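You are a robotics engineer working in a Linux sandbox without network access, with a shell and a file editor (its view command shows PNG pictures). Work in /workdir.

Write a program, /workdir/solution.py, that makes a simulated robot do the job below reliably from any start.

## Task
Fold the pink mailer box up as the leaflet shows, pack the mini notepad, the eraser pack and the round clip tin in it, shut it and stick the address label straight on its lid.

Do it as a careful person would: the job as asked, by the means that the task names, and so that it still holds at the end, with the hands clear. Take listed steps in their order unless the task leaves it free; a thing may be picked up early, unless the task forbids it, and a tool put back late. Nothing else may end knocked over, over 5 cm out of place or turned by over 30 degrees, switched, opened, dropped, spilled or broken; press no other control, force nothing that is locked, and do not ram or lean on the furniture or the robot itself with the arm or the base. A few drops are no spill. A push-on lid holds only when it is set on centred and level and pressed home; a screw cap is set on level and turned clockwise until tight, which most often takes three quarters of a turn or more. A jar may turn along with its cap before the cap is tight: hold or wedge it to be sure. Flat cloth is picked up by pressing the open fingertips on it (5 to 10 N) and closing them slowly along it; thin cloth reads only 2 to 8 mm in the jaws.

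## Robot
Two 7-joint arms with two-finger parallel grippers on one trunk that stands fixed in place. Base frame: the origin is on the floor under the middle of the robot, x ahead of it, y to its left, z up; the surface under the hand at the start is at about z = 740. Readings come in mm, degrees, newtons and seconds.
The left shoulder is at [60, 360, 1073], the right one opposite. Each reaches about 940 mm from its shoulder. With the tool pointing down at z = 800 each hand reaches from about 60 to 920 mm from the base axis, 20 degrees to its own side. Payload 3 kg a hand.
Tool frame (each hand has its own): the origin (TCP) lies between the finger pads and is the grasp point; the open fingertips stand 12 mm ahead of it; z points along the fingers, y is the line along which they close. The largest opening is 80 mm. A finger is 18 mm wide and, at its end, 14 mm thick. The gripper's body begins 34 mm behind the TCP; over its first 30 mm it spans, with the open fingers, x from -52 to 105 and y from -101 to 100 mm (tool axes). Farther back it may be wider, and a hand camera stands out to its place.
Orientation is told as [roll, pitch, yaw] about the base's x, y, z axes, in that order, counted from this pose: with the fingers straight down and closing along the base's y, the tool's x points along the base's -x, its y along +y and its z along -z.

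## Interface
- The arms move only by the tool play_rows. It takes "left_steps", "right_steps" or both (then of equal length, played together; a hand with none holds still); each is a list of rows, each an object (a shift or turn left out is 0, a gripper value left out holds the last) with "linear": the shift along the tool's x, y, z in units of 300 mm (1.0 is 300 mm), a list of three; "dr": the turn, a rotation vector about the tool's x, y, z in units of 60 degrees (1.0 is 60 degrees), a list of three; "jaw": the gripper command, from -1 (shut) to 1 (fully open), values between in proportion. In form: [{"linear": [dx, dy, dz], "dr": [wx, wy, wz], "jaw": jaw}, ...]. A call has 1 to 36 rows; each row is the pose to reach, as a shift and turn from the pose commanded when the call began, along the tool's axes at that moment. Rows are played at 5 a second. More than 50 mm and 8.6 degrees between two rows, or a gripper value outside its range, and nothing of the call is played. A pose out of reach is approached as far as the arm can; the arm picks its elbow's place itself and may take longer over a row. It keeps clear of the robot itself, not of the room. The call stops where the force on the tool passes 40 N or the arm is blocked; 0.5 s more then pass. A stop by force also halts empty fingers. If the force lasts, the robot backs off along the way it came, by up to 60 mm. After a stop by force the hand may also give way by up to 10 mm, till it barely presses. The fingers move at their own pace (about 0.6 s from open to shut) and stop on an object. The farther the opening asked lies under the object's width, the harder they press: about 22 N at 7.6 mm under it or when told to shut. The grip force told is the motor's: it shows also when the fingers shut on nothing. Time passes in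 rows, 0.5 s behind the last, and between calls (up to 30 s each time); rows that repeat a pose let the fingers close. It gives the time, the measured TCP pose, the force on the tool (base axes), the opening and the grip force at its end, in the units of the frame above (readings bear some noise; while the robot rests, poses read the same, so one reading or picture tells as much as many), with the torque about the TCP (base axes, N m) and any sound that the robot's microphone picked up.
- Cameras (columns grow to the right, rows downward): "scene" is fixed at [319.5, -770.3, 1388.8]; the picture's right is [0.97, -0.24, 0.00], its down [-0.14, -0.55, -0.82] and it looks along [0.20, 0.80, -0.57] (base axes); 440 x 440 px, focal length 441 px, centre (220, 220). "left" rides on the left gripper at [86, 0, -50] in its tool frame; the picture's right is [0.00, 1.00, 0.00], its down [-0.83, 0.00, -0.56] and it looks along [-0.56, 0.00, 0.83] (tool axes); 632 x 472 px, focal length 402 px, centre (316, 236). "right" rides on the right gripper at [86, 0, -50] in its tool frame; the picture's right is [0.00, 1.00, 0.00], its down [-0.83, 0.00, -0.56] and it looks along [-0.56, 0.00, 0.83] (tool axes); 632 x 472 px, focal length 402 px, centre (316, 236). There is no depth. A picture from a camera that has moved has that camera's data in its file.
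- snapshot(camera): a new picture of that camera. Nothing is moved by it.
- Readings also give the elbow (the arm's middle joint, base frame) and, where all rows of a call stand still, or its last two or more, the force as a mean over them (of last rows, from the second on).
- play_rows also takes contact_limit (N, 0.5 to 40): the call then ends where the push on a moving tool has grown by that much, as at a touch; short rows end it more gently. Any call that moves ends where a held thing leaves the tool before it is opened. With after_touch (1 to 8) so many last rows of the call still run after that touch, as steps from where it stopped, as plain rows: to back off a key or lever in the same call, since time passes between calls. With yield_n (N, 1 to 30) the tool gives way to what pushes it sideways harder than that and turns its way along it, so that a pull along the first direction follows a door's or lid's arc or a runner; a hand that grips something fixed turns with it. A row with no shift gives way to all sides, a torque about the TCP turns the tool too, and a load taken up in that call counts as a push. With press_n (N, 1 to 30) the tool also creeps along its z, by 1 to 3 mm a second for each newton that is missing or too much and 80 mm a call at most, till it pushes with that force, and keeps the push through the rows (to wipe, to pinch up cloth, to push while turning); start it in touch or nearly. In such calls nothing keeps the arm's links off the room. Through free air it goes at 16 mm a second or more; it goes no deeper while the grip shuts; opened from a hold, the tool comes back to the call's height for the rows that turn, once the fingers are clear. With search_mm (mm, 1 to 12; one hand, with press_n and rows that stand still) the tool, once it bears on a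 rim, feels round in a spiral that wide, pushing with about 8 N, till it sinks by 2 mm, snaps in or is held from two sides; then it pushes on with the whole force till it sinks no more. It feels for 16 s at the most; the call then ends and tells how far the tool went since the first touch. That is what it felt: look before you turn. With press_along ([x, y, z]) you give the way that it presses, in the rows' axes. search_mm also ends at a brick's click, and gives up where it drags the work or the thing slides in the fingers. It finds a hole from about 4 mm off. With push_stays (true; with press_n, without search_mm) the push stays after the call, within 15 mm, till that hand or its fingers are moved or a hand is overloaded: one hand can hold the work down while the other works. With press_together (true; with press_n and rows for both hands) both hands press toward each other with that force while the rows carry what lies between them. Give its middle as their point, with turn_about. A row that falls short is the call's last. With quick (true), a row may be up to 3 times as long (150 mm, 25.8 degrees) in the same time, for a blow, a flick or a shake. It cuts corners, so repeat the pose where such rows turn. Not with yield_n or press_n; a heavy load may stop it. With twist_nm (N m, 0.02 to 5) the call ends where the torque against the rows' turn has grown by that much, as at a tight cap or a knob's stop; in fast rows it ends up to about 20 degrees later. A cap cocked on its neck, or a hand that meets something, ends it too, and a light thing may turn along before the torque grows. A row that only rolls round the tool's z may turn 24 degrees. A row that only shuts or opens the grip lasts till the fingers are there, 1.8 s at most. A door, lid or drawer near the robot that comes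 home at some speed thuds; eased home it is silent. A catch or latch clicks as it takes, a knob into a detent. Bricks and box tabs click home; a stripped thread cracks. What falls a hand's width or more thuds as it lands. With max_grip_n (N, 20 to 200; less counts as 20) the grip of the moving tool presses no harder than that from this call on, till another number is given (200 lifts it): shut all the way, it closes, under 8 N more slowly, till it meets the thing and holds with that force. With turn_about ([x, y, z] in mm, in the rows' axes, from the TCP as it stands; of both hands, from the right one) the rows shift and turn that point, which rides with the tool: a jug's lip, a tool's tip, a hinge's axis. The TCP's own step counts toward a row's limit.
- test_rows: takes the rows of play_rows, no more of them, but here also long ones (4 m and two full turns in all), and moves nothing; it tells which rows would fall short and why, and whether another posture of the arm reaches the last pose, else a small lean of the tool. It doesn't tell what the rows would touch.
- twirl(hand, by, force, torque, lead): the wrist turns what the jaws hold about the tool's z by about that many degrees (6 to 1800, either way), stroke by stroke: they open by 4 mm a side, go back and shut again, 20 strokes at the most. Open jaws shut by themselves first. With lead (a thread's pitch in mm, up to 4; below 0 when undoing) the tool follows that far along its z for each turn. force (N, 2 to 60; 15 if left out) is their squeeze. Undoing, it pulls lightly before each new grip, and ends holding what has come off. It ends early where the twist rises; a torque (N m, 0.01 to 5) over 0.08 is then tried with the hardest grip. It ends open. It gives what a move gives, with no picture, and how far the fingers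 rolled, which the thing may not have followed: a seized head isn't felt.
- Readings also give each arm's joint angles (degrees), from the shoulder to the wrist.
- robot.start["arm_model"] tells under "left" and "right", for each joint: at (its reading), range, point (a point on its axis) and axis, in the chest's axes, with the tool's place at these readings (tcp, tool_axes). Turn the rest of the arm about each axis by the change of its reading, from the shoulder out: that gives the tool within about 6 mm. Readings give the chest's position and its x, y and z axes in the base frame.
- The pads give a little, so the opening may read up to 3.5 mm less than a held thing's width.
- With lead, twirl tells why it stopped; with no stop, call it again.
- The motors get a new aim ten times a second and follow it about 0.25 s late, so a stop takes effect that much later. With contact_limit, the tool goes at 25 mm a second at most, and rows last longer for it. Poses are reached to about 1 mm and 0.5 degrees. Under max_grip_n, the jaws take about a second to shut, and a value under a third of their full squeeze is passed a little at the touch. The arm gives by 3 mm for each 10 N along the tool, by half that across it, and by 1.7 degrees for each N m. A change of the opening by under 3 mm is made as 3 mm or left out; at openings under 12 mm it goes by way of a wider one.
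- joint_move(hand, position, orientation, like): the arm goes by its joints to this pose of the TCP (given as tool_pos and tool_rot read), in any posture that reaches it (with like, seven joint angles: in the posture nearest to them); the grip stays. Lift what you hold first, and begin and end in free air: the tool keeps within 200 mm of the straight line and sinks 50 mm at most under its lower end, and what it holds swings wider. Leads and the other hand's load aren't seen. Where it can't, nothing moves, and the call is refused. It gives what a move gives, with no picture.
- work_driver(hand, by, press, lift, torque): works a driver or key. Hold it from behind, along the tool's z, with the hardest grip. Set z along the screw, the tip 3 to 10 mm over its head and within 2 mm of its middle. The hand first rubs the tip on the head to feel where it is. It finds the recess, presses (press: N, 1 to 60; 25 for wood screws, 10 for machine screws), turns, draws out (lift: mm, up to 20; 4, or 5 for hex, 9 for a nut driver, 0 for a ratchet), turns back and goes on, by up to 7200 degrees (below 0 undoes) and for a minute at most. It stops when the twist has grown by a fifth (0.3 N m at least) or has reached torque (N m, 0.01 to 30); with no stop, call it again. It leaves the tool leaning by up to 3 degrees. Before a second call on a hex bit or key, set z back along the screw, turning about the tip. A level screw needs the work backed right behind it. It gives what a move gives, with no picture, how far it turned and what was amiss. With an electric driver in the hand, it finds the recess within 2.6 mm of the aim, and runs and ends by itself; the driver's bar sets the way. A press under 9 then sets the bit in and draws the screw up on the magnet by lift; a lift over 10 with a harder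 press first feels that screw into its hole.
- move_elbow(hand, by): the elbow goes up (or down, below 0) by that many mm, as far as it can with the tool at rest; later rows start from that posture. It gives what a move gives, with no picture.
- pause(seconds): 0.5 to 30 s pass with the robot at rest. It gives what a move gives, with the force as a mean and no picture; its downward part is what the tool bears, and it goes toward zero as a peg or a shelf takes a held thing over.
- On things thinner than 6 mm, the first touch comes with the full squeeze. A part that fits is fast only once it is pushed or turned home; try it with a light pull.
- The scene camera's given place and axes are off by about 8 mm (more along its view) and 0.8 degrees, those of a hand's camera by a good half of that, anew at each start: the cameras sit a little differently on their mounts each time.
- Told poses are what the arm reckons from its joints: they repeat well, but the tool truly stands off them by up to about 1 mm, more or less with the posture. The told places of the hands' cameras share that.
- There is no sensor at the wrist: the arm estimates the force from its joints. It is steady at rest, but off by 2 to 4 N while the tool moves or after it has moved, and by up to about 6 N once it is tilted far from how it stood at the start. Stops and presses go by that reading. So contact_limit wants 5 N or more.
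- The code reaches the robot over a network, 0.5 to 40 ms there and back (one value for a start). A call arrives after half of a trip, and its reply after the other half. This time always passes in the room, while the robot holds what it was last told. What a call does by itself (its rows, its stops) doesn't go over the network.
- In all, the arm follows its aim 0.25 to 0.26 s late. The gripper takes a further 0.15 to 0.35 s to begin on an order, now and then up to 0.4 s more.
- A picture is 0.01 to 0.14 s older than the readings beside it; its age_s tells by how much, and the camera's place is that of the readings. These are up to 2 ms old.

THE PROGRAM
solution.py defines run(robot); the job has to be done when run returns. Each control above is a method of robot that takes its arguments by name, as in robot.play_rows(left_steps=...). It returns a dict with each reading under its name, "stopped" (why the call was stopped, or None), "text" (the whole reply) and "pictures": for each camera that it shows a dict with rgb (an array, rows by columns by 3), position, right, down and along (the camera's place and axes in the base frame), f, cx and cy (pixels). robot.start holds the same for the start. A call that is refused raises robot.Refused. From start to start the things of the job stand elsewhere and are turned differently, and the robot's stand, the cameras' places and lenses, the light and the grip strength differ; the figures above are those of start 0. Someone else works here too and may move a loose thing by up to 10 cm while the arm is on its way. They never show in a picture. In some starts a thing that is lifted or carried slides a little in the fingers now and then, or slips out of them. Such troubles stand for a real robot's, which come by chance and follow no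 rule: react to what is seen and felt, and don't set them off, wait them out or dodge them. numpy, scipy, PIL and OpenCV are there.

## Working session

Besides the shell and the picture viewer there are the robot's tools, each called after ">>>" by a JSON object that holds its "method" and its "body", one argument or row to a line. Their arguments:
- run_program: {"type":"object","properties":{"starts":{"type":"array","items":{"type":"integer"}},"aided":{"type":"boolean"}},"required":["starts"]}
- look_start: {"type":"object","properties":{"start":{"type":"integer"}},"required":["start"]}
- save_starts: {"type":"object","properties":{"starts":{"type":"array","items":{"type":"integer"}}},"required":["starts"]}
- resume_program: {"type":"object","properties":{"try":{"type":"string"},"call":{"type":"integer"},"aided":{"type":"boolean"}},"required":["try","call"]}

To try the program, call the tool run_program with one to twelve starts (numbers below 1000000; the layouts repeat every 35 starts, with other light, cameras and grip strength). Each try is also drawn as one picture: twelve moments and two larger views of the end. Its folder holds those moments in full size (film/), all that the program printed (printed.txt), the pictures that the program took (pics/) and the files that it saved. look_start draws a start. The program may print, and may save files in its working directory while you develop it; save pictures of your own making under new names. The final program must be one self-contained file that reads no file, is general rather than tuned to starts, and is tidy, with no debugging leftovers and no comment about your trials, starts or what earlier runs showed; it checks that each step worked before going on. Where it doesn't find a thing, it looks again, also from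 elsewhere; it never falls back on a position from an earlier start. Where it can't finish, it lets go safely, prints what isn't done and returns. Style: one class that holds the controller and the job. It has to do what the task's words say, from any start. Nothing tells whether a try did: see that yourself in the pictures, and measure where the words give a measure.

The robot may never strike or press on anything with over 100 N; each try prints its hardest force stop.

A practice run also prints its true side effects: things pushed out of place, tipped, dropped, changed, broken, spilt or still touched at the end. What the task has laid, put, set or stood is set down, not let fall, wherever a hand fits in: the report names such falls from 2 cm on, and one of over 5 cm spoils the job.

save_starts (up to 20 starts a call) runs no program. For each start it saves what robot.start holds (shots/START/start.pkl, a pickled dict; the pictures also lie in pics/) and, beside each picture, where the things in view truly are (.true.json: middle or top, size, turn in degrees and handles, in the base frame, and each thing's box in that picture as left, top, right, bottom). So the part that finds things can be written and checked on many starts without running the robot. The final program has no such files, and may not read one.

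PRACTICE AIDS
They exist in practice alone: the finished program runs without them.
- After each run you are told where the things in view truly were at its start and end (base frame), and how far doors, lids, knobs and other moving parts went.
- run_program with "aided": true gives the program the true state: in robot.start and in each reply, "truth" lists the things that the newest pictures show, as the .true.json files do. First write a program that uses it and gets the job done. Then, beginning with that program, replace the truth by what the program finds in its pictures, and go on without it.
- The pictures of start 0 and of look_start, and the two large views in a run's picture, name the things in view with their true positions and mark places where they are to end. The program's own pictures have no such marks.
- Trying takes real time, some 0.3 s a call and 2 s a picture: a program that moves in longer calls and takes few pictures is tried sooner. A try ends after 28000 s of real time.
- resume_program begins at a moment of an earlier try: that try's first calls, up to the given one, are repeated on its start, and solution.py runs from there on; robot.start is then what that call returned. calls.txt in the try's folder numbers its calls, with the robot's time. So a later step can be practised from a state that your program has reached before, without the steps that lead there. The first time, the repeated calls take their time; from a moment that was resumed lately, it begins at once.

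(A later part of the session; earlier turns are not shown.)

```bash
cd /workdir; cat src/4job.py
```

```text
    # ------------------------------------------------------------------ handling the loose things

    def locate(self, name):
        """Looks for a thing from above its last known place, then from further off."""
        x, y = self.things[name][:2]
        hand = self.here(LEFT, BASE)
        for pose in ((x, y, max(hand[2], 110), *hand[3:], 80), (x, y, 275, 0, 0, 0, 80), *SURVEY):
            self.go(LEFT, pose, frame=BASE, hold=1)
            found = self.find_thing(name, [self.snap(LEFT)])
            if found is not None:
                self.things[name] = found
                return
        raise Unfinished(f"the {name} is not to be seen")

    def pick_up(self, name, turned=0, offset=0, lean=0):
        """Takes a thing off the table with the left hand and returns the frame in which the hand holds it."""
        def grasp():
            x, y, heading = self.things[name]
            frames = np.array([(x, y, yaw) for yaw in (np.arange(-120, 61, 15) if name == "tin" else
                                                       wrap(heading + turned + 30, 180) - 30 + np.array([0, 180, -180]))])
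            hand = [(-31 - offset, 31 - offset, -102, 102), (-110 - offset, 54, -25, 25)]
            cost = self.crowding(frames, hand, 10) + lack(frames[:, 2], -160) + lack(80, frames[:, 2])
            for other in self.things.keys() - {name}:
                cost += lack(distance_to([(-9 - offset, 9, -54, 54)], within(frames, self.things[other][:2])), 45)
            return frames[np.argmin(cost + 0.02 * abs(frames[:, 2] - self.aim[LEFT][3]))]

        for _ in range(4):
            self.locate(name)
            frame = grasp()
            self.go(LEFT, (-offset, 0, 110, 0, -lean, 0, 80), (-offset, 0, 50, 0, -lean, 0), frame=frame, hold=1)
            found = self.find_thing(name, [self.snap(LEFT)])
            if found is None or np.linalg.norm(found[:2] - frame[:2]) > 15:
                self.rise(LEFT, 110)
                continue
            self.things[name] = found
            frame = grasp()
            self.go(LEFT, (-offset, 0, 30, 0, -lean, 0), (-offset, 0, 9, 0, -lean, 0), frame=frame, step=12)
            self.go(LEFT, (-offset, 0, 9, 0, -lean, 0, 0), frame=frame, hold=5)
            self.go(LEFT, (-offset, 0, 45, 0, -lean, 0), frame=frame, step=15)
            if self.sense(LEFT, "width") > 30:
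                return frame
            self.go(LEFT, (-offset, 0, 110, 0, -lean, 0, 80), frame=frame)
        raise Stuck(f"the {name} does not stay in the fingers")

    def carry(self, name, *poses, **options):
        """Moves the left hand with a thing in it, and keeps track of where the thing was last held."""
        try:
            for pose in poses:
                self.go(LEFT, pose, carrying=True, **options)
                if self.sense(LEFT, "width") < 30:
                    raise Stuck(f"the {name} slipped out of the fingers")
        finally:
            self.things[name][:2] = self.aim[LEFT][:2]

    def approach(self, name):
        """The poses that lead from beside the box to above a thing, clear of the upright lid."""
        x, y = within(self.box, self.things[name][:2])
        if self.folds["back"] < 45:
            return [(x, y, 140)]
        return [(-20, 300, 140), (x, max(y, 300), 140), (x, y, 140)] if y > 120 else [LOOK[:3], (x, y, 275)]

    def set_aside(self, name, spot):
        self.let_go()
        self.elbows_out()
        self.go(LEFT, *self.approach(name))
        frame = self.pick_up(name)
        width, frame[:2] = self.sense(LEFT, "width"), spot
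        self.carry(name, (0, 0, 45), frame=frame, step=30)
        self.carry(name, (0, 0, 9.5), frame=frame, step=8, hold=1)
        self.go(LEFT, (0, 0, 9.5, 0, 0, 0, width + 16), frame=frame, hold=3)
        self.go(LEFT, (0, 0, 140), frame=frame)
        self.go(LEFT, *self.approach(name)[::-1], LOOK)

    def pack(self, name):
        """Lowers a thing into the box until the hand is just over the walls, and lets go there."""
        x, y, turned, offset, lean = PACKING[name]
        x, clear = x - offset, min(x - offset, -12)
        self.elbows_out()
        self.go(LEFT, *self.approach(name))
        self.pick_up(name, turned, offset, lean)
        width, yaw = self.sense(LEFT, "width"), self.here(LEFT)[3]
        way = [(*point[:2], point[2] if point[2] > 140 else 50, yaw, -lean * cos(yaw), -lean * sin(yaw))
               for point in self.approach(name)[::-1]]
        self.carry(name, *way, (-20, 270, max(way[-1][2], 95), 0, -lean, 0), (clear, y, 95, 0, -lean, 0), step=30)
        low = (x, y, 27.5 + 0.4 * lean, 0, -lean, 0)
        self.carry(name, (min(x, 0), y, 50, 0, -lean, 0), (x, y, low[2] + 6, 0, -lean, 0), step=15)
        self.go(LEFT, low, step=3, hold=1)
        self.go(LEFT, (*low, width + 11), hold=3)
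        self.go(LEFT, (clear, y, 60, 0, -lean, 0), (clear, y, 110, 0, -lean, 0), step=25)
        self.go(LEFT, (-20, 200, 140, 0, 0, 0, 80))
        self.measure()

    # ------------------------------------------------------------------ front and back wall

    def fold_front_wall(self):
        """The wall overhangs the table's edge: the right hand takes it as with a fork and turns it up."""
        def fork(angle, lean, radius, gap, rise=0.0, out=0.0):
            x, z = (-56.5, 2 + rise) + radius * unit(180 - angle) + 1.5 * unit(90 - angle) \
                - gap / 2 * unit(lean) + out * unit(90 + lean)
            return x, 30, z, -90, -lean, 0

        self.elbows_out()
        angle = self.folds["front"]
        if angle < 12:
            self.go(RIGHT, fork(0, 30, 6, 76, out=130), fork(0, 30, 6, 76, out=50), jaw=76)
            self.go(RIGHT, fork(0, 30, 6, 76, 3), step=15, hold=1)
            self.go(RIGHT, fork(0, 30, 6, 56, 3), jaw=56, step=3, hold=2)
            self.go(RIGHT, fork(0, 30, 6, 56, -6), step=3, hold=1)
            self.go(RIGHT, fork(0, 30, 6, 56, -6), jaw=52.5, hold=2)
            self.go(RIGHT, *[fork(angle, 30 - angle, 6, 56, -6) for angle in np.linspace(3, 60, 20)], hold=5)
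            self.go(RIGHT, *[fork(angle, 30 - angle, 6, 56, -1) for angle in range(54, 29, -6)], fork(30, 0, 6, 56, 4))
            self.go(RIGHT, fork(30, 0, 6, 66, 4), jaw=80, hold=2)
            self.go(RIGHT, fork(30, 0, 6, 66, 4, out=100))
            self.measure({"front": (23, 15)})
            return
        lean = min(35, 90 - angle)
        gap = max(42 * cos(lean + angle) + 3 * sin(lean + angle) - 5, 3) + 10
        self.go(RIGHT, fork(angle, lean, 27, gap, out=130), fork(angle, lean, 27, gap, out=50), jaw=gap + 15)
        self.go(RIGHT, fork(angle, lean, 27, gap), step=15, hold=1)
        self.go(RIGHT, fork(90 - lean, lean, 27, 3, -1), jaw=0, step=3, hold=3)
        self.go(RIGHT, *[fork(angle, 90 - angle, 27, 3, -2) for angle in np.linspace(90 - lean, 122, 12)], hold=22)
        self.go(RIGHT, *[fork(angle, 90 - angle, 27, 3) for angle in np.linspace(115, 85, 6)])
        self.go(RIGHT, fork(85, 5, 27, 3), jaw=50, hold=3)
        self.go(RIGHT, fork(85, 5, 27, 3, out=100))
        self.measure({"front": (68, 15)})

    def touch_table(self, side, pose):
        """Lowers the hand at a pose until a finger is on the table; returns by how much it stands over the pose."""
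        self.go(side, pose + (0, 0, 60, 0, 0, 0), pose + (0, 0, 7, 0, 0, 0), step=25)
        if "as much as was asked" not in self.go(side, pose - (0, 0, 3, 0, 0, 0), step=1.2, contact_limit=5):
            self.go(side, pose - (0, 0, 6, 0, 0, 0), step=1.2, contact_limit=5)
        return self.here(side)[2] - pose[2]

    def raise_lid(self):
        """Presses a finger against the far edge of the blank and lifts lid and back wall by friction."""
        def push(x, z, twist, roll=0, across=0.0, **options):
            self.go(RIGHT, (x, 10 - across, z, twist, 0, roll), press_n=7, push=(-1, 0, 0), **options)
            return self.here(RIGHT)[[0, 2]]

        self.let_go()
        self.elbows_out()
        self.move({LEFT: [(-15, 30, 170, 0, 5, 0, 66)], RIGHT: [(315, 10, 170, -3, 0, 0, 48)]})
        self.hold_down(LEFT, (-15, 30, 4, 0, 5, 0), 22)
        z = self.touch_table(RIGHT, np.array((315, 10, 1, -3, 0, 0))) + 1.2
        self.go(RIGHT, (315, 10, z, -3), hold=1)
        self.go(RIGHT, (300, 10, z, -3), step=1.2, contact_limit=5)
        x, z = push(self.here(RIGHT)[0], z, -3, hold=2)
        x, z = push(x - 1.7, z + 27.5, -3, step=2.5)
        x, z = push(x, z - 38 * sin(12), -3, 12, 0.6, swing=2.5)
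        x, z = push(x, z, 3, 12, 0.6, swing=2)
        x, z = push(x - 3.8, z + 21.5, 3, 12, step=4)
        arc = [(x, z) - 239 * unit(12) + (239 + np.interp(angle, (14, 36), (0, 2.5))) * unit(angle)
               for angle in (16, 20, 25, 30, 36, 43, 50, 57, 64, 70)]
        self.go(RIGHT, *[(x, 10, z, 3, 0, 12) for x, z in arc], step=12, hold=12)
        self.go(RIGHT, *[(68.4 + 250 * cos(angle), 10, 245 * sin(angle) - 12, 3, 0, 12) for angle in (60, 50, 40)],
                (310, 10, 160), step=20)
        self.measure({"back": (24, 15)})

    def fold_back_wall(self):
        """Takes the raised lid over the top, and presses the back wall's crease so that it stays upright."""
        def behind(angle, radius, lean):
            x, z = (56.4, 1.5) + radius * unit(angle) + 1.5 * unit(angle - 90)
            return touching((x, 25, z), (9, 0), 0, lean, 10)

        self.let_go((0, 0, 130))
        self.hold_left_wall()
        start = min(self.folds["back"], 100)
        if start < 60:
            x, z = (56.4, 0) + 241 * unit(start)
            self.go(RIGHT, (x + 40, 40, 275, 0, 0, 12), (x + 35, 40, max(z - 27, 10), 0, 0, 12), jaw=0)
        else:
            self.go(RIGHT, (0, 120, 290, 0, 0, 12), (150 + 241 * cos(start), 40, 290, 0, 0, 12), jaw=0)
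        self.go(RIGHT, *[(66.4 + 241 * cos(angle), 40, max(241 * sin(angle) - 25, 10), 0, 0, 12)
                         for angle in np.linspace(start - 3, 100, 11)], step=15)
        self.go(RIGHT, behind(110, 215, 0), behind(120, 215, 0), behind(130, 200, 5), behind(128, 150, 22),
                behind(126, 90, 22), behind(124, 60, 22), step=15)
        self.go(RIGHT, behind(135, 60, 22), behind(146, 60, 22), step=3)
        self.go(RIGHT, behind(146, 60, 22), hold=22, press_n=29, push=(-sin(152), 0, cos(152)))
        self.go(RIGHT, behind(140, 60, 22), behind(125, 62, 22), behind(105, 64, 30), behind(90, 70, 32),
                behind(70, 80, 32), (150, 30, 200, 0, 10, 10), (150, 30, 290, 0, 0, 10), step=20)
        self.go(RIGHT, (0, 150, 290))
        self.measure({"back": (90, 15), "lid": (0, 8)})

    def hold_left_wall(self):
        self.elbows_out()
        if not self.holder:
            self.go(LEFT, (0, 195, 170, -90, 0, 18, 66))
            self.hold_down(LEFT, (0, 195, 5.5, -90, 0, 18))

    def crease_front_wall(self):
        """Presses the front wall's crease so that the wall stays upright."""
        def before(angle):
            x, z = (-65.5, 3.5) + 60 * unit(180 - angle) + 1.5 * unit(270 - angle)
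            return x, 25, z, 0, -10, 12

        self.hold_left_wall()
        self.go(RIGHT, (-70, 40, 250, 0, 0, 12), (-115, 30, 120, 0, -5, 12), (-120, 25, 50, 0, -10, 12), jaw=0)
        self.go(RIGHT, *map(before, np.linspace(60, 128, 9)), step=8)
        self.go(RIGHT, before(137), before(146), step=3)
        self.go(RIGHT, before(146), hold=22, press_n=29, push=(sin(152), 0, cos(152)))
        self.go(RIGHT, *map(before, np.linspace(140, 75, 6)), (-110, 25, 130, 0, -10, 12), step=20)
        self.let_go((0, 0, 140))
        self.measure({"front": (88, 10)})

    # ------------------------------------------------------------------ ears and side walls

    def hold_for(self, side):
        """Sets the elbows for work on one side of the box, while the other hand holds it down."""
        if not self.holder:
            self.set_swivel(-side)
        self.set_swivel(side, ELBOW_IN)
        if self.holder:
            return
        if self.folds[HAND[-side] + " wall"] < 45:
            self.go(-side, (-10, 200, 150, 0, 0, 0, 76), (-12, 100, 130))
            self.hold_down(-side, (-12, 100, 4))
        else:
            self.hold_ridge(-side)

    def hold_ridge(self, side):
        self.go(side, (-20, 200, 150, 0, 0, 0, 80), (-12, 118, 130))
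        self.hold_down(side, (-12, 118, 27))

    @staticmethod
    def ear_pose(end, angle, sag):
        """The pose in which a corner of the inner finger touches the outer face of an ear at this angle."""
        table = EAR_PATHS[end]
        *hand, height, out, wall = (np.interp(angle, table[:, 0], column) for column in table.T[1:])
        wall, way = 90 - (90 - wall) * sag, 1 if end == "back" else -1
        up, inward = np.array([way * cos(wall), 0, sin(wall)]), np.array([-way * sin(wall), 0, cos(wall)])
        along, normal = (0, cos(angle), 0) + sin(angle) * inward, (0, sin(angle), 0) - cos(angle) * inward
        point = (56.4 * way, 90, 1.5) + height * up + out * along + 1.5 * normal
        corners = np.array(rectangle(-9, 9, -54, -40)) @ tool_axes(*hand)[:, :2].T
        weights = np.exp(-corners @ normal / 1.5)
        corner = weights @ corners / weights.sum()
        return np.r_[point - corner + normal * (corner @ normal - (corners @ normal).min()), hand]

    def fold_ear(self, side, end):
        self.hold_for(side)
        top, sag = (155, 1.0) if self.folds[HAND[-side] + " wall"] < 45 else (150, 0.25)

        def ear(angle, *shift):
            return self.ear_pose(end, angle, sag) + np.r_[shift or (0, 0, 0), 0, 0, 0]

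        if end == "front":
            self.go(side, (-30, 230, 150, 0, 0, 5), ear(-40, 0, 0, 100), ear(-40), jaw=80)
        else:
            self.go(side, (60, 225, 150, -110, 5, 20), jaw=80)
            self.go(side, ear(-36, 12, 60, 50), ear(-36, 6, 25, 5), ear(-36), step=25)
        self.go(side, *map(ear, (-10, 10, 30, 45, 60, 75, 90, 105, 120)), step=8, swing=6)
        self.go(side, ear(130), ear(140), ear(top), step=3, hold=18)
        self.go(side, ear(130), ear(110), ear(85), ear(70, 0, 10, 0), ear(70, -10, 45, 80), step=20)
        self.measure({f"{HAND[side]} {end} ear": (85, 20), end: (self.folds[end], 8)})

    def straighten_walls(self, side):
        """Nudges back and front wall upright again, which folding the ears has pulled outward."""
        self.go(side, (140, 200, 275, 0, 0, 15), (140, 50, 250, 0, 10, 15), (120, 50, 215, 0, 10, 15), jaw=0)
        self.go(side, (47, 50, 215, 0, 10, 15), step=12, hold=2)
        self.go(side, (90, 50, 220, 0, 10, 15), (90, 50, 270, 0, 10, 15), (-100, 100, 270, 0, 0, 15),
                (-100, 70, 50, 0, 0, 15))
        self.go(side, (-65.5, 70, 50, 0, 0, 15), step=4, hold=2)
        self.go(side, (-90, 70, 60, 0, 0, 15), (-80, 200, 120, 0, 0, 15))

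    def fold_side_wall(self, side):
        """Rolls the side flap up from its outer edge, over the ears and down inside the box."""
        def finger(y, z, roll=0):
            return touching((-10, y, z), (0, -45), 0, 0, roll)

        def flap(wall, ridge, inner, length):
            """A point on the outer face of the inner wall."""
            return (93.2, 1.5) + 69.1 * unit(wall) + 6.8 * unit(wall + ridge) \
                + length * unit(wall + ridge + inner) - 1.5 * unit(wall + ridge + inner + 90)

        self.hold_for(side)
        self.straighten_walls(side)
        self.go(side, finger(246, 110, -1), jaw=62)
        z = self.touch_table(side, finger(246, 1, -1)) + 1.3
        self.go(side, finger(246, z, -1), hold=1)
        self.go(side, finger(230, z, -1), step=1.2, contact_limit=5)
        self.go(side, finger(self.here(side)[1] - 45, z, -1), hold=2, press_n=7, push=(0, -1, 0))
        error = (self.here(side) - finger(236, 0.5, -1))[1:3]

        def edge(ridge, inner, squeeze, sink):
            return finger(*flap(0, ridge, inner, 67 - squeeze) - (0, sink) + error)

        self.go(side, edge(2, 2, 0, -0.3), edge(4, 4, 0, -0.3), edge(7, 7, 0, -0.3), edge(10, 10, 1, 0),
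                edge(13, 14, 2.5, 0), edge(14, 22, 4, 0), edge(15, 30, 4, 1), step=3)
        self.go(side, edge(17, 38, 4, 4), edge(20, 48, 3, 8), edge(22, 58, 2, 12), edge(25, 66, 0, 15), step=4)
        self.go(side, finger(*flap(10, 22, 62, 51), 3), finger(*flap(25, 20, 56, 50), 8), step=6)
        self.go(side, finger(*flap(45, 20, 54, 48), 15), finger(*flap(65, 20, 54, 46), 18),
                finger(*flap(80, 20, 54, 44), 18), finger(*flap(90, 22, 58, 42), 18), step=8, swing=3)
        self.go(side, (-10, 76, 62, 0, 0, 14, 48), step=3, hold=2)
        if self.here(-side)[2] < 15:
            self.let_go((-3, 0, 12), (-3, 80, 16), (-10, 100, 120))
        else:
            self.let_go((-3, 0, 55), (-10, 100, 100))
        self.go(side, (-10, 74, 52, 0, 0, 5, 44), (-10, 74, 42), (-10, 74, 31), step=3)
        self.go(side, (-10, 81, 31, 0, 0, 0, 30), step=3, hold=2)
        self.go(side, (-10, 87, 31, 0, 0, 0, 18), step=3, hold=2)
        self.latch(side)

    def latch(self, side):
        """Squeezes the double wall and presses its ridge down until the tabs click into the floor."""
        told = self.go(side, (-10, 89.8, 31, 0, 0, 0, 0), step=3, hold=7)
        for opening in (12, 7.5, 7, 6):
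            if "click" in told:
                break
            told += self.go(side, (-10, 89.8, 31, 0, 0, 0, opening), step=3, hold=6)
            for z in (21, 17, 14.5):
                told += self.go(side, (-10, 89.8, z), step=2, hold=2)
                if "click" in told or self.sense(side, "wrist_force")[2] > 31:
                    break
            self.go(side, (-10, 89.8, 31), step=3)
        self.go(side, (-10, 89.8, 31, 0, 0, 0, 24), hold=4)
        self.go(side, (-10, 84, 31, 0, 0, 0, 40), hold=4)
        self.go(side, (-10, 84, 130), (-20, 200, 170))
        name = HAND[side]
        self.measure({name + " wall": (90, 5), name + " ridge": (90, 15), name + " inner wall": (90, 15)})

    # ------------------------------------------------------------------ shutting the box

    @staticmethod
    def sideways(x, y, z, opening=80):
        """The hand reaching in from its side; x is the inner face of the finger nearer to the robot."""
        return x + opening / 2, y, z, 90, 0, 75, opening

    @staticmethod
    def upright(x, z, opening=80, y=10):
        """The hand pointing down astride the lid; x is the inner face of the finger nearer to the robot."""
        return x + opening / 2, y, z, -90, 0, 0, opening

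    def pinch_wing(self, side):
        """Folds a wing of the upright lid forward and pinches it against the lid."""
        hand = self.sideways
        self.go(side, (-15, 290, 170), (80, 290, 190), hand(80, 220, 150), hand(80, 175, 125))
        self.go(side, hand(78, 128, 120), step=15)
        self.go(side, hand(54, 126, 120), hand(36, 118, 118), hand(26, 104, 116), hand(22, 85, 112), hand(24, 68, 108),
                hand(28, 54, 106), step=6)
        self.go(side, hand(32, 52, 106, 60), hand(38, 52, 106, 35), hand(44, 52, 106, 20), step=4, hold=2)
        self.go(side, hand(48, 52, 106, 8), step=2, hold=18)

    def release_wing(self, side):
        hand = self.sideways
        self.go(side, hand(39, 52, 106, 30), hand(26, 56, 106, 56), hand(20, 85, 108, 68), hand(14, 125, 110), step=10)

    def press_ridge(self, side):
        self.go(side, self.sideways(-36, 115, 100, 60), self.sideways(-36, 88, 92, 60), step=15)
        self.hold_down(side, self.sideways(-36, 88, 82, 60), 15)

    def fold_lid_flaps(self):
        """Creases both wings and the tuck flap, one hand steadying the box or the lid for the other."""
        hand = self.upright
        self.elbows_out()
        self.hold_ridge(RIGHT)
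        self.pinch_wing(LEFT)
        self.release_wing(LEFT)
        self.let_go((-3, -10, 63), (-3, 172, 123))
        self.press_ridge(LEFT)
        self.pinch_wing(RIGHT)
        self.let_go((0, 12, 28), (6, 112, 58))
        self.go(LEFT, (60, 220, 270, 0, 0, 10), hand(74, 270, y=100), hand(74, 260))
        self.go(LEFT, hand(72, 226), step=15)
        self.go(LEFT, hand(50, 224), hand(30, 214), hand(18, 200), hand(14, 182), step=5)
        self.go(LEFT, hand(12, 170), hand(6, 158), step=4)
        self.go(LEFT, hand(6, 158, 50), hold=12)
        self.go(LEFT, hand(-5, 170), hand(-5, 275), step=15)
        self.release_wing(RIGHT)
        self.go(RIGHT, self.sideways(14, 220, 150), (0, 260, 250, 0, 0, 10))
        self.measure({"left wing": (85, 20), "right wing": (85, 20), "tuck": (80, 20), "back": (90, 8), "lid": (0, 12)})

    def shut_lid(self):
        """Brings the lid down with the tuck flap caged between the fingers, and presses it home."""
        hand = self.upright

        def cage(lid):
            crease = (57, 70.5) + 109.5 * unit(90 + lid)
            x, z = crease + 40 * unit(204 + lid) + 1.5 * unit(114 + lid)
            return hand(x, z, min(80, crease[0] + ((crease[1] - z) * sin(lid) + 1.5) / cos(lid) - x))

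        self.elbows_out()
        self.go(RIGHT, (0, 260, 250, 0, 0, 10), self.sideways(-36, 220, 140, 60))
        self.press_ridge(RIGHT)
        self.go(LEFT, hand(-4, 275, y=100), hand(-4, 260), hand(6, 225, 60))
        self.go(LEFT, hand(8, 185, 60), hand(10, 168, 56), cage(8), step=6, hold=2)
        self.go(LEFT, *map(cage, (15, 22, 30, 37, 44, 50, 56, 60, 64)), step=4)
        self.go(LEFT, hand(-70, 90), hand(-84, 86), hand(-92, 78), step=3)
        self.go(LEFT, hand(-92, 72), step=2, hold=10)
        self.go(LEFT, hand(-92, 140), step=10)
        self.let_go((0, 12, 28), (6, 112, 58))
        self.go(RIGHT, (0, 260, 250, 0, 0, 10))
        self.measure({"lid": (90, 10), "back": (90, 4)})

    # ------------------------------------------------------------------ the label

    def stick_label(self):
        """Pinches the label's free end, peels it off the feeder and lays it on the lid from its far end."""
        way = 1 if self.label[2] < 0 else -1
        hand = attitude(tool_axes(-90 * way, -45, 0) @ turn((0, 1, 0), 40), -90 * way)

        def pinch(x, y, z):
            return x, y, z, *hand

        self.elbows_out()
        self.go(RIGHT, (-60, 0, 200), frame=self.label, hold=1)
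        found = self.find_label([self.snap(RIGHT)])
        self.label = self.label if found is None else found
        self.go(RIGHT, pinch(-68, 0, 170), pinch(-58, 0, 81), frame=self.label, jaw=24)
        self.go(RIGHT, pinch(-48, 0, 78), pinch(-28, 0, 78), frame=self.label, step=6, hold=1)
        self.go(RIGHT, pinch(-28, 0, 78), frame=self.label, jaw=0, hold=6)
        self.go(RIGHT, pinch(-20, 0, 95), pinch(-8, 0, 123), frame=self.label, step=4)
        self.go(RIGHT, pinch(-3, 0, 175), frame=self.label, step=8)
        self.go(LEFT, (40, 260, 220, -90, 0, 30))
        self.go(RIGHT, pinch(-13, 20, 185), step=25)
        self.go(RIGHT, pinch(-13, 20, 135), step=15, hold=2)
        self.go(RIGHT, pinch(-13, 20, 114), pinch(-19, 20, 104), pinch(-24, 20, 94), pinch(-26.5, 20, 85), step=3, hold=1)
        self.go(RIGHT, pinch(-26.5, 20, 85), jaw=6, hold=5)
        self.go(RIGHT, pinch(-36, 20, 87), pinch(-50, 20, 90), step=3)
        self.go(RIGHT, pinch(-80, 20, 140), step=15)
        self.measure()
```

```bash
cd /workdir; cat dev/build.py dev/devjob.py dev/dry.py dev/dry2.py dev/arm.py dev/l.sh; ls; ls tries | tail -5
```

```text
"""build.py final | truth|vision [last_step] [run step]"""
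import sys,glob,pickle,base64,zlib,py_compile
src=lambda pat:''.join(open(f).read() for f in sorted(glob.glob('/workdir/src/'+pat)))
a=sys.argv[1:]
if a[0]=='final': s=src('*.py')
else:
    st=''
    if len(a)>2:
        raw=pickle.load(open(f'/workdir/runs/{a[2]}/states.pkl','rb'))[int(a[3])]; st=base64.b64encode(raw).decode()
        print('resume at call',pickle.loads(zlib.decompress(raw))['n'])
    s=src('[0-8]*.py')+f"\nMODE={a[0]!r}; LAST={a[1] if len(a)>1 else 99}; STATE={st!r}\n"+open('/workdir/dev/job1.py').readline()+open('/workdir/dev/devjob.py').read()
open('/workdir/solution.py','w').write(s); py_compile.compile('/workdir/solution.py',doraise=True)


# ---- development wrapper
import sys as _sys, pickle as _pickle, base64 as _b64, zlib as _zlib, traceback as _tb, time as _time
fm = lambda v: '[' + ' '.join('%.0f' % x if abs(x) > 20 or abs(x) < .25 else '%.1f' % x for x in v) + ']'
def tname(n):
    return 'pink mailer box ' + {'front': 'front wall', 'back': 'back wall', 'tuck': 'tuck flap'}.get(n, n.replace('t wall', 't outer wall').replace('ridge', 'wall top').replace('wing', 'lid wing'))
short = lambda n: ''.join(w[0] for w in n.split()) + ('g' if 'wing' in n else '')
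TN = {'notepad': 'mini notepad', 'eraser pack': 'eraser pack', 'tin': 'round clip tin', 'label': 'address label'}
class Proxy:
    def __init__(s, r): s._r = r; s.n = 0; s.pics = 0; s.truth = {}; s.fresh = {}; s.Refused = r.Refused; s.start = dict(r.start); s.start.setdefault('arm_model', AM); s.t = r.start.get('t', 0)
    def __getattr__(s, k):
        def f(**a):
            s.n += 1; r = getattr(s._r, k)(**a); s.t = r.get('t', s.t)
            s.fresh = {t['name']: t for t in r.get('truth') or []}; s.truth.update(s.fresh); return r
        return f
KEEP = 'box folds camera_error wood things label edges clutter holder aim'.split()
class Dev(MailerJob):
    def __init__(s, robot):
        super().__init__(Proxy(robot)); s.logf = open('log.txt', 'w'); s.k = 0; s.fits = []; s.first = 0; s.states = {}
        if STATE:
            d = _pickle.loads(_zlib.decompress(_b64.b64decode(STATE))); s.first = d.pop('k'); s.robot.n = d.pop('n'); s.__dict__.update(d)
    def log(s, *a): print('%.0f' % s.robot.t, *a, file=s.logf, flush=True)
    def say(s, *a): print('%.0f' % s.robot.t, *a); s.log('##', *a)
    def tbox(s):
        t = s.robot.truth.get('pink mailer box'); return t and np.r_[t['centre'][:2], wrap(t['yaw'] + 90)]
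    def angles(s, T):
        o = ['%s=%.0f' % (short(n), T[tname(n)]['now']) for n in s.folds if tname(n) in T and abs(T[tname(n)]['now']) > 1.5]
        if 'pink mailer box' in T: o.append('box' + fm(s.tbox()) + ('t%d' % T['pink mailer box']['tilt'] if T['pink mailer box']['tilt'] else ''))
        for n, m in TN.items():
            if m in T and (n == 'label' and s.folds['lid'] > 45 or n != 'label' and T[m]['centre'][2] > 749):
                o.append(n[:3] + fm(np.r_[within(s.tbox(), np.array(T[m]['centre'][:2])), T[m]['centre'][2] - 740, wrap(T[m]['yaw'] + 90 - s.tbox()[2], 180), T[m]['tilt']]))
        return ' '.join(o)
    def follow(s, paths, *a, **k):
        f = _sys._getframe(1)
        while f.f_code.co_name in ('move', 'go', 'follow', 'carry', 'push', 'visit', 'hold_down', 'rise'): f = f.f_back
        told = 'STUCK'
        try:
            told = super().follow(paths, *a, **k); return told
        finally:
            ex = [l[:150].replace('stopped in row', 'row').replace('; the commanded pose', '|').split('|')[0] for l in (told if told != 'STUCK' else s.reading['text']).split('\n') if any(w in l for w in ('stopped', 'reach', 'leant', 'heard', 'meet'))]
            s.log('#%d %s:%d' % (s.robot.n, f.f_code.co_name, f.f_lineno), *['%s%s F%s w%.0f s%.0f' % (HAND[h][0], fm(s.here(h)), fm(np.round(s.sense(h, 'wrist_force'))), s.sense(h, 'width'), s.arm_shape(h, s.sense(h, 'joint angles'))[2]) for h in paths], s.angles(s.robot.fresh), *ex)
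            for l in ex:
                if 'as much' not in l and 'click' not in l: print('  !', f.f_code.co_name, f.f_lineno, l)
    def snap(s, side):
        v = super().snap(side); v['n'] = s.robot.n; v['truth'] = s.robot.fresh; return v
    def fit(s, views, loose=None):
        rec = dict(n=[(v['n'], v['name'], v['position']) for v in views], box=s.box.copy(), folds=dict(s.folds), loose=dict(loose or {}), err=s.camera_error, wood=s.wood, k=s.k, things=dict(s.things), holder=s.holder)
        T = {}
        for v in views: T.update(v['truth'])
        if MODE != 'truth': super().fit(views, loose)
        if T and any(tname(n) not in T for n in loose or {}) or T and 'pink mailer box' not in T:
            s.robot.snapshot(camera='scene'); T.update(s.robot.fresh)
        rec['truth'] = T; s.fits.append(rec); _pickle.dump(s.fits, open('fits.pkl', 'wb'))
        if T and MODE == 'truth':
            s.box = s.tbox(); s.folds.update({n: T[tname(n)]['now'] for n in s.folds if tname(n) in T})
            s.things.update({n: np.r_[T[m]['centre'][:2], T[m]['yaw'] + 90] for n, m in TN.items() if m in T and n != 'label'})
        if MODE == 'truth': s.log('fit', s.angles(T))
        else: s.log('fit', fm(s.box), *['%s=%.0f' % (short(n), s.folds[n]) for n in loose or {}], '| true', s.angles(T), '| err', fm(wrap(s.box - s.tbox())) if T else '')
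        s.T = T
    def survey(s):
        if not STATE: super().survey(); s.say('survey', fm(s.box), fm(np.ravel(s.edges)), fm(s.label))
    def plan_route(s, stages):
        r = super().plan_route(stages); s.log('route', *[k[0] + fm(w[-1]) + str(len(w)) for k, w in list(r.items())[::-1]]); return r
    def achieve(s, what, action, done, *a, **k):
        s.k += 1
        if s.k < s.first: return
        if s.k > LAST: raise Unfinished('(dev stop)')
        s.states[s.k] = _zlib.compress(_pickle.dumps(dict({n: getattr(s, n) for n in KEEP if hasattr(s, n)}, k=s.k, n=s.robot.n))); _pickle.dump(s.states, open('states.pkl', 'wb'))
        s.log('== step', s.k, what); s.tries = 0; s.T = {}
        def act(): s.tries += 1; action()
        try: super().achieve(what, act, done, *a, **k)
        finally:
            s.log('== end', s.k, s.angles(s.T))
            if s.tries != 1: print('  step', s.k, what, 'tries', s.tries)
    def back_off(s):
        if s.k <= LAST: s.robot.snapshot(camera='scene'); super().back_off()
def run(robot):
    j = Dev(robot)
    try: j.work()
    except Exception: print(_tb.format_exc()[-900:])
    print('end t=%.0f step %d' % (j.robot.t, j.k))
from vis import *
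import t4,arm,time,sys,inspect
LO,HI=np.array(arm.AM['right']['range']).T; GAP=175
def gap(q):
    C=[]
    for h in q:
        p,R,P,A=arm.fk(h,q[h]); C.append(np.concatenate([np.linspace(a,b,7) for a,b in zip([P[1],P[3],P[5],P[6]-110*R[:,2]],[P[3],P[5],P[6]-110*R[:,2],P[6]+30*R[:,2]])]))
    return np.linalg.norm(C[0][:,None]-C[1],axis=2).min()
class Fake:
    class Refused(Exception): pass
    def __init__(s):
        s.start=dict(FakeRobot.start); s.r=dict(s.start); s.t=0; s.psi={'left':0,'right':0}; s.worst={}
        s.q={h:np.array(s.r[h+'_joint angles']) for h in s.psi}
    def play_rows(s,**k):
        for h in('left','right'):
            if h+'_steps' not in k: continue
            R=Rotation.from_euler('xyz',s.r[h+'_tool_rot'],degrees=True).as_matrix()@FINGERS_DOWN; p=np.array(s.r[h+'_tool_pos']); a=np.zeros(3); b=Rotation.identity()
            assert len(k[h+'_steps'])<=36
            for row in k[h+'_steps']:
                d=np.array(row['linear'])*300; r=Rotation.from_rotvec(np.array(row['dr'])*60,degrees=True)
                assert np.linalg.norm(d-a)<=50 and (r*b.inv()).magnitude()<np.radians(8.6); a,b=d,r
                if 'jaw' in row: s.r[h+'_width']=max((row['jaw']+1)*40,50 if s.who() in('pick_up',) else 3)
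                if KIN: s.q[h],e,_=arm.ik(h,p+R@d,R@r.as_matrix(),s.q[h],it=3); s.note(h,e)
            s.r[h+'_tool_pos']=p+R@d; s.r[h+'_tool_rot']=Rotation.from_matrix(R@r.as_matrix()@FINGERS_DOWN).as_euler('xyz',degrees=True)
            s.q[h]=arm.ik(h,p+R@d,R@r.as_matrix(),s.q[h])[0]; s.r[h+'_joint angles']=s.q[h]
            n=len(k[h+'_steps'])
        if KIN:
            d=gap(s.q); key=s.who()+'.gap'
            if d<s.worst.get(key,(GAP,))[0]: s.worst[key]=(d,0)
        s.t+=n/5+.5
        return dict(s.r,text='click as much as was asked',stopped=None)
    def note(s,h,e):
        m=np.minimum(s.q[h]-LO,HI-s.q[h]); w=(m.min()-e,m.argmin()+1); key=s.who()+'.'+h[0]
        if w<s.worst.get(key,(6,)): s.worst[key]=w
    def who(s):
        f=sys._getframe(2)
        while f.f_code.co_name in ('move','go','follow','carry','push','visit','hold_down','rise','who','note','play_rows','touch_table'): f=f.f_back
        return f.f_code.co_name
    def joint_move(s,hand,like,**k):
        s.q[hand]=np.array(like); s.psi[hand]=arm.swivel(hand,arm.fk(hand,like)[2]); s.r[hand+'_joint angles']=like; s.t+=2; s.swings=getattr(s,'swings',0)+1; return dict(s.r)
class Dry(MailerJob):
    def snap(s,side): return None
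    def fit(s,v,l=None): pass
    def find_thing(s,n,v): return s.things[n].copy()
    def find_label(s,v,height=75): return s.label
    def survey(s): pass
    def plan_route(s,st):
        t=time.time(); r=super().plan_route(st); print('  route %.1fs'%(time.time()-t),*[k[0]+str(w[-1].round())+str(len(w)) for k,w in list(r.items())[::-1]]) if len(r[st[0]])>1 else 0; return r
    def set_aside(s,n,spot): print('  park',n,s.things[n][:2],spot); super().set_aside(n,spot)
    def slide(s,h,w): print('  slide',h if len(h)>1 else '',w[-1]) if len(h)>1 else 0; super().slide(h,w)
KIN=1
rep=lambda f:' '.join('%s:%.0f/%d'%(k.replace('fold_','').replace('_wall',''),*v[:2]) for k,v in f.worst.items())
for st in map(int,sys.argv[1:]):
    j0,V,sh=t4.setup(st); f=Fake(); j=Dry(f)
    for k in 'box things label edges clutter'.split(): setattr(j,k,getattr(j0,k))
    print(st,j.box,np.ravel(j.edges)); j.work(); print('  t=%.0f'%f.t,rep(f))
import sys; A=sys.argv[1:]; sys.argv=sys.argv[:1]
from dry import *
import dry
j0,V,sh=t4.setup(0)
if len(A)>1: import vis; exec(A[1],vis.__dict__); MailerJob.set_swivel.__defaults__=(vis.ELBOW_OUT,)
for b in eval(A[0]):
    f=Fake(); j=Dry(f)
    for k in 'box things label edges clutter'.split(): setattr(j,k,getattr(j0,k))
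    j.box=np.array(b,float); j.go_to_stage=lambda s:0; j.things={n:np.array([600.,300,0]) for n in THINGS}; j.is_packed=lambda n:1
    j.work(); print(b,'t%.0f n%d'%(f.t,f.swings),rep(f))
import numpy as np, pickle
from scipy.spatial.transform import Rotation as Rot
AM=pickle.load(open('/workdir/shots/0/start.pkl','rb'))['arm_model']
CH=np.array([0,0,1073.])
def rodr(a,t):
    K=np.array([[0,-a[2],a[1]],[a[2],0,-a[0]],[-a[1],a[0],0]]); return np.eye(3)+np.sin(t)*K+(1-np.cos(t))*K@K
def fk(h,q):
    m=AM[h]; R=np.eye(3); t=np.zeros(3); P=[];A=[]
    for i in range(7):
        p=np.array(m['point'][i]); a=np.array(m['axis'][i]); a/=np.linalg.norm(a)
        P.append(R@p+t+CH); A.append(R@a)
        Q=rodr(a,np.radians(q[i]-m['at'][i])); t=t+R@(p-Q@p); R=R@Q
    return R@m['tcp']+t+CH, R@np.array(m['tool_axes']).T, np.array(P), np.array(A)
def jac(p,P,A): return np.vstack([np.cross(A,p-P).T/300,A.T])
def ik(h,p,R,q,rest=None,it=30,gain=.0):
    q=np.array(q,float); lo,hi=np.array(AM[h]['range']).T
    for k in range(it):
        p0,Ra,P,A=fk(h,q); e=np.r_[(p-p0)/300,Rot.from_matrix(R@Ra.T).as_rotvec()]
        J=jac(p0,P,A); Ji=J.T@np.linalg.inv(J@J.T+1e-4*np.eye(6)); d=Ji@e
        if rest is not None: d+=gain*(np.eye(7)-Ji@J)@np.radians(rest-q)
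        d*=min(1,.3/max(abs(d).max(),1e-9)); q=np.clip(q+np.degrees(d),lo,hi)
        if abs(d).max()<1e-4: break
    return q,np.linalg.norm(e[:3])*300,np.degrees(np.linalg.norm(e[3:]))
def swivel(h,P):
    S=P[1]; a=P[5]-S; a/=np.linalg.norm(a); u=np.array([0,0,1.])-a*a[2]; u/=np.linalg.norm(u)
    v=np.cross(a,u)*(1 if h=='left' else -1); e=P[3]-S
    return np.degrees(np.arctan2(e@v,e@u))
def iks(h,p,R,psi,q,it=25):
    q=np.array(q,float)
    for k in range(it):
        p0,Ra,P,A=fk(h,q); s0=swivel(h,P)
        e=np.r_[(p-p0)/300,Rot.from_matrix(R@Ra.T).as_rotvec(),np.radians(psi-s0)*.5]
        g=np.zeros(7)
        for i in range(5):
            Pi=P.copy(); d=1e-3
            for m in(3,5):
                if m>i: Pi[m]=P[m]+d*np.cross(A[i],P[m]-P[i])
            g[i]=np.radians(swivel(h,Pi)-s0)/d*.5
        J=np.vstack([jac(p0,P,A),g]); d=np.linalg.solve(J.T@J+1e-4*np.eye(7),J.T@e)
        d*=min(1,.3/max(abs(d).max(),1e-9)); q+=np.degrees(d)
        if abs(d).max()<1e-3: break
    return q,np.linalg.norm(e[:3])*300
#!/bin/bash
# l.sh run_start from_pattern nlines [width] [skip]
grep -A "$3" -m1 -e "$2" /workdir/runs/$1/log.txt | tail -n +${5:-1} | sed -E 's/right hand|left hand//; s/out of reach, approached as far as the arm can//; s/ -?0\.0?\b/ 0/g; s/-0\b/0/g; s/([0-9])\.0\b/\1/g; s/fold_//' | cut -c1-${4:-150}
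__pycache__
dev
pics
runs
shots
solution.py
src
start0
viewls: cannot access 'tries': No such file or directory
```

View /workdir/start0/pics/000_scene.png

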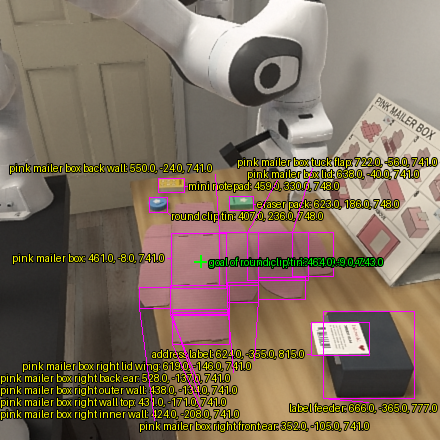

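```bash
cd /workdir; cat dev/t4.py; ls runs | tail -8; cat dev/lay.py | head -20
```

```text
from vis import *
import time
from lay import edge
NM={'notepad':'mini notepad','eraser pack':'eraser pack','tin':'round clip tin'}
def setup(s,run='075'):
    j=MailerJob(FakeRobot); V=load(j,files(f'{run}_start{s}')[:12]); j.box=np.array([560.,-30,0])
    j.search_box(V,np.arange(-260,261,20),np.arange(0,360,10)); j.search_box(V,np.arange(-18,19,6),np.arange(-9,10,3))
    sh=j.fit_box(V,{},calibrate=True)[0]
    j.things={n:j.find_thing(n,V) for n in THINGS}; j.label=j.find_label(V); j.map_table(V); return j,V,sh
if __name__=='__main__':
  ims=[]
  for s in (0,25,19,24,20,32):
    t=time.time(); j,V,sh=setup(s); T=things(s)
    tr=lambda n:np.r_[T[n]['centre'][:2],T[n]['yaw']+90]
    print(s,'%.2f'%sh,wrap(j.box-truebox(s)),*[wrap(j.things[n]-tr(m),180) for n,m in NM.items()],wrap(j.label-tr('address label')),np.array(j.edges).ravel(),edge[s],'%.1f'%(time.time()-t))
    ims.append(np.clip(j.clutter[::-1,::-1]*3+40*(j.clutter[::-1,::-1]>0),0,255)*(1-.5*(j.inland(np.moveaxis(np.mgrid[0:1200:5,-800:800:5],0,-1))[::-1,::-1]<0)))
  cv2.imwrite('view/a.png',np.vstack([np.hstack(ims[:3]),np.hstack(ims[3:])]))
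075_start19
075_start20
075_start24
075_start25
075_start32
076_start0
076_start24
076_start32
import json,glob,numpy as np
edge={0:337,1:450,2:307,3:360,4:313,5:393,6:383,7:377,8:393,9:397,10:393,11:337,12:353,13:337,14:397,15:290,16:400,17:313,18:350,19:427,20:357,21:367,22:387,23:383,24:283,25:0,26:390,27:380,28:383,29:327,30:403,31:443,32:470,33:437,34:337}
def things(s):
    T={}
    for f in glob.glob(f'/workdir/shots/{s}/pics/*.true.json'):
        for t in json.load(open(f))['things']: T[t['name']]=t
    return T
if __name__=='__main__':
  for s in range(35):
    T=things(s); b=T.get('pink mailer box')
    if not b: print(s,'?'); continue
    h=(b['yaw']+90+180)%360-180; c=np.array(b['centre'][:2]); R=np.array([[np.cos(np.radians(h)),np.sin(np.radians(h))],[-np.sin(np.radians(h)),np.cos(np.radians(h))]])
    o=''
    for n in ('label feeder','mini notepad','eraser pack','round clip tin'):
        if n in T: o+=' %s(%4d,%4d)'%(n.split()[-1][:3],*(R@(np.array(T[n]['centre'][:2])-c)))
    print('%2d c(%3d,%4d) h%4d edge%3d tuck(%3d,%4d)'%(s,*c,h,edge[s],*(c+R.T@[297,0])),o)
```

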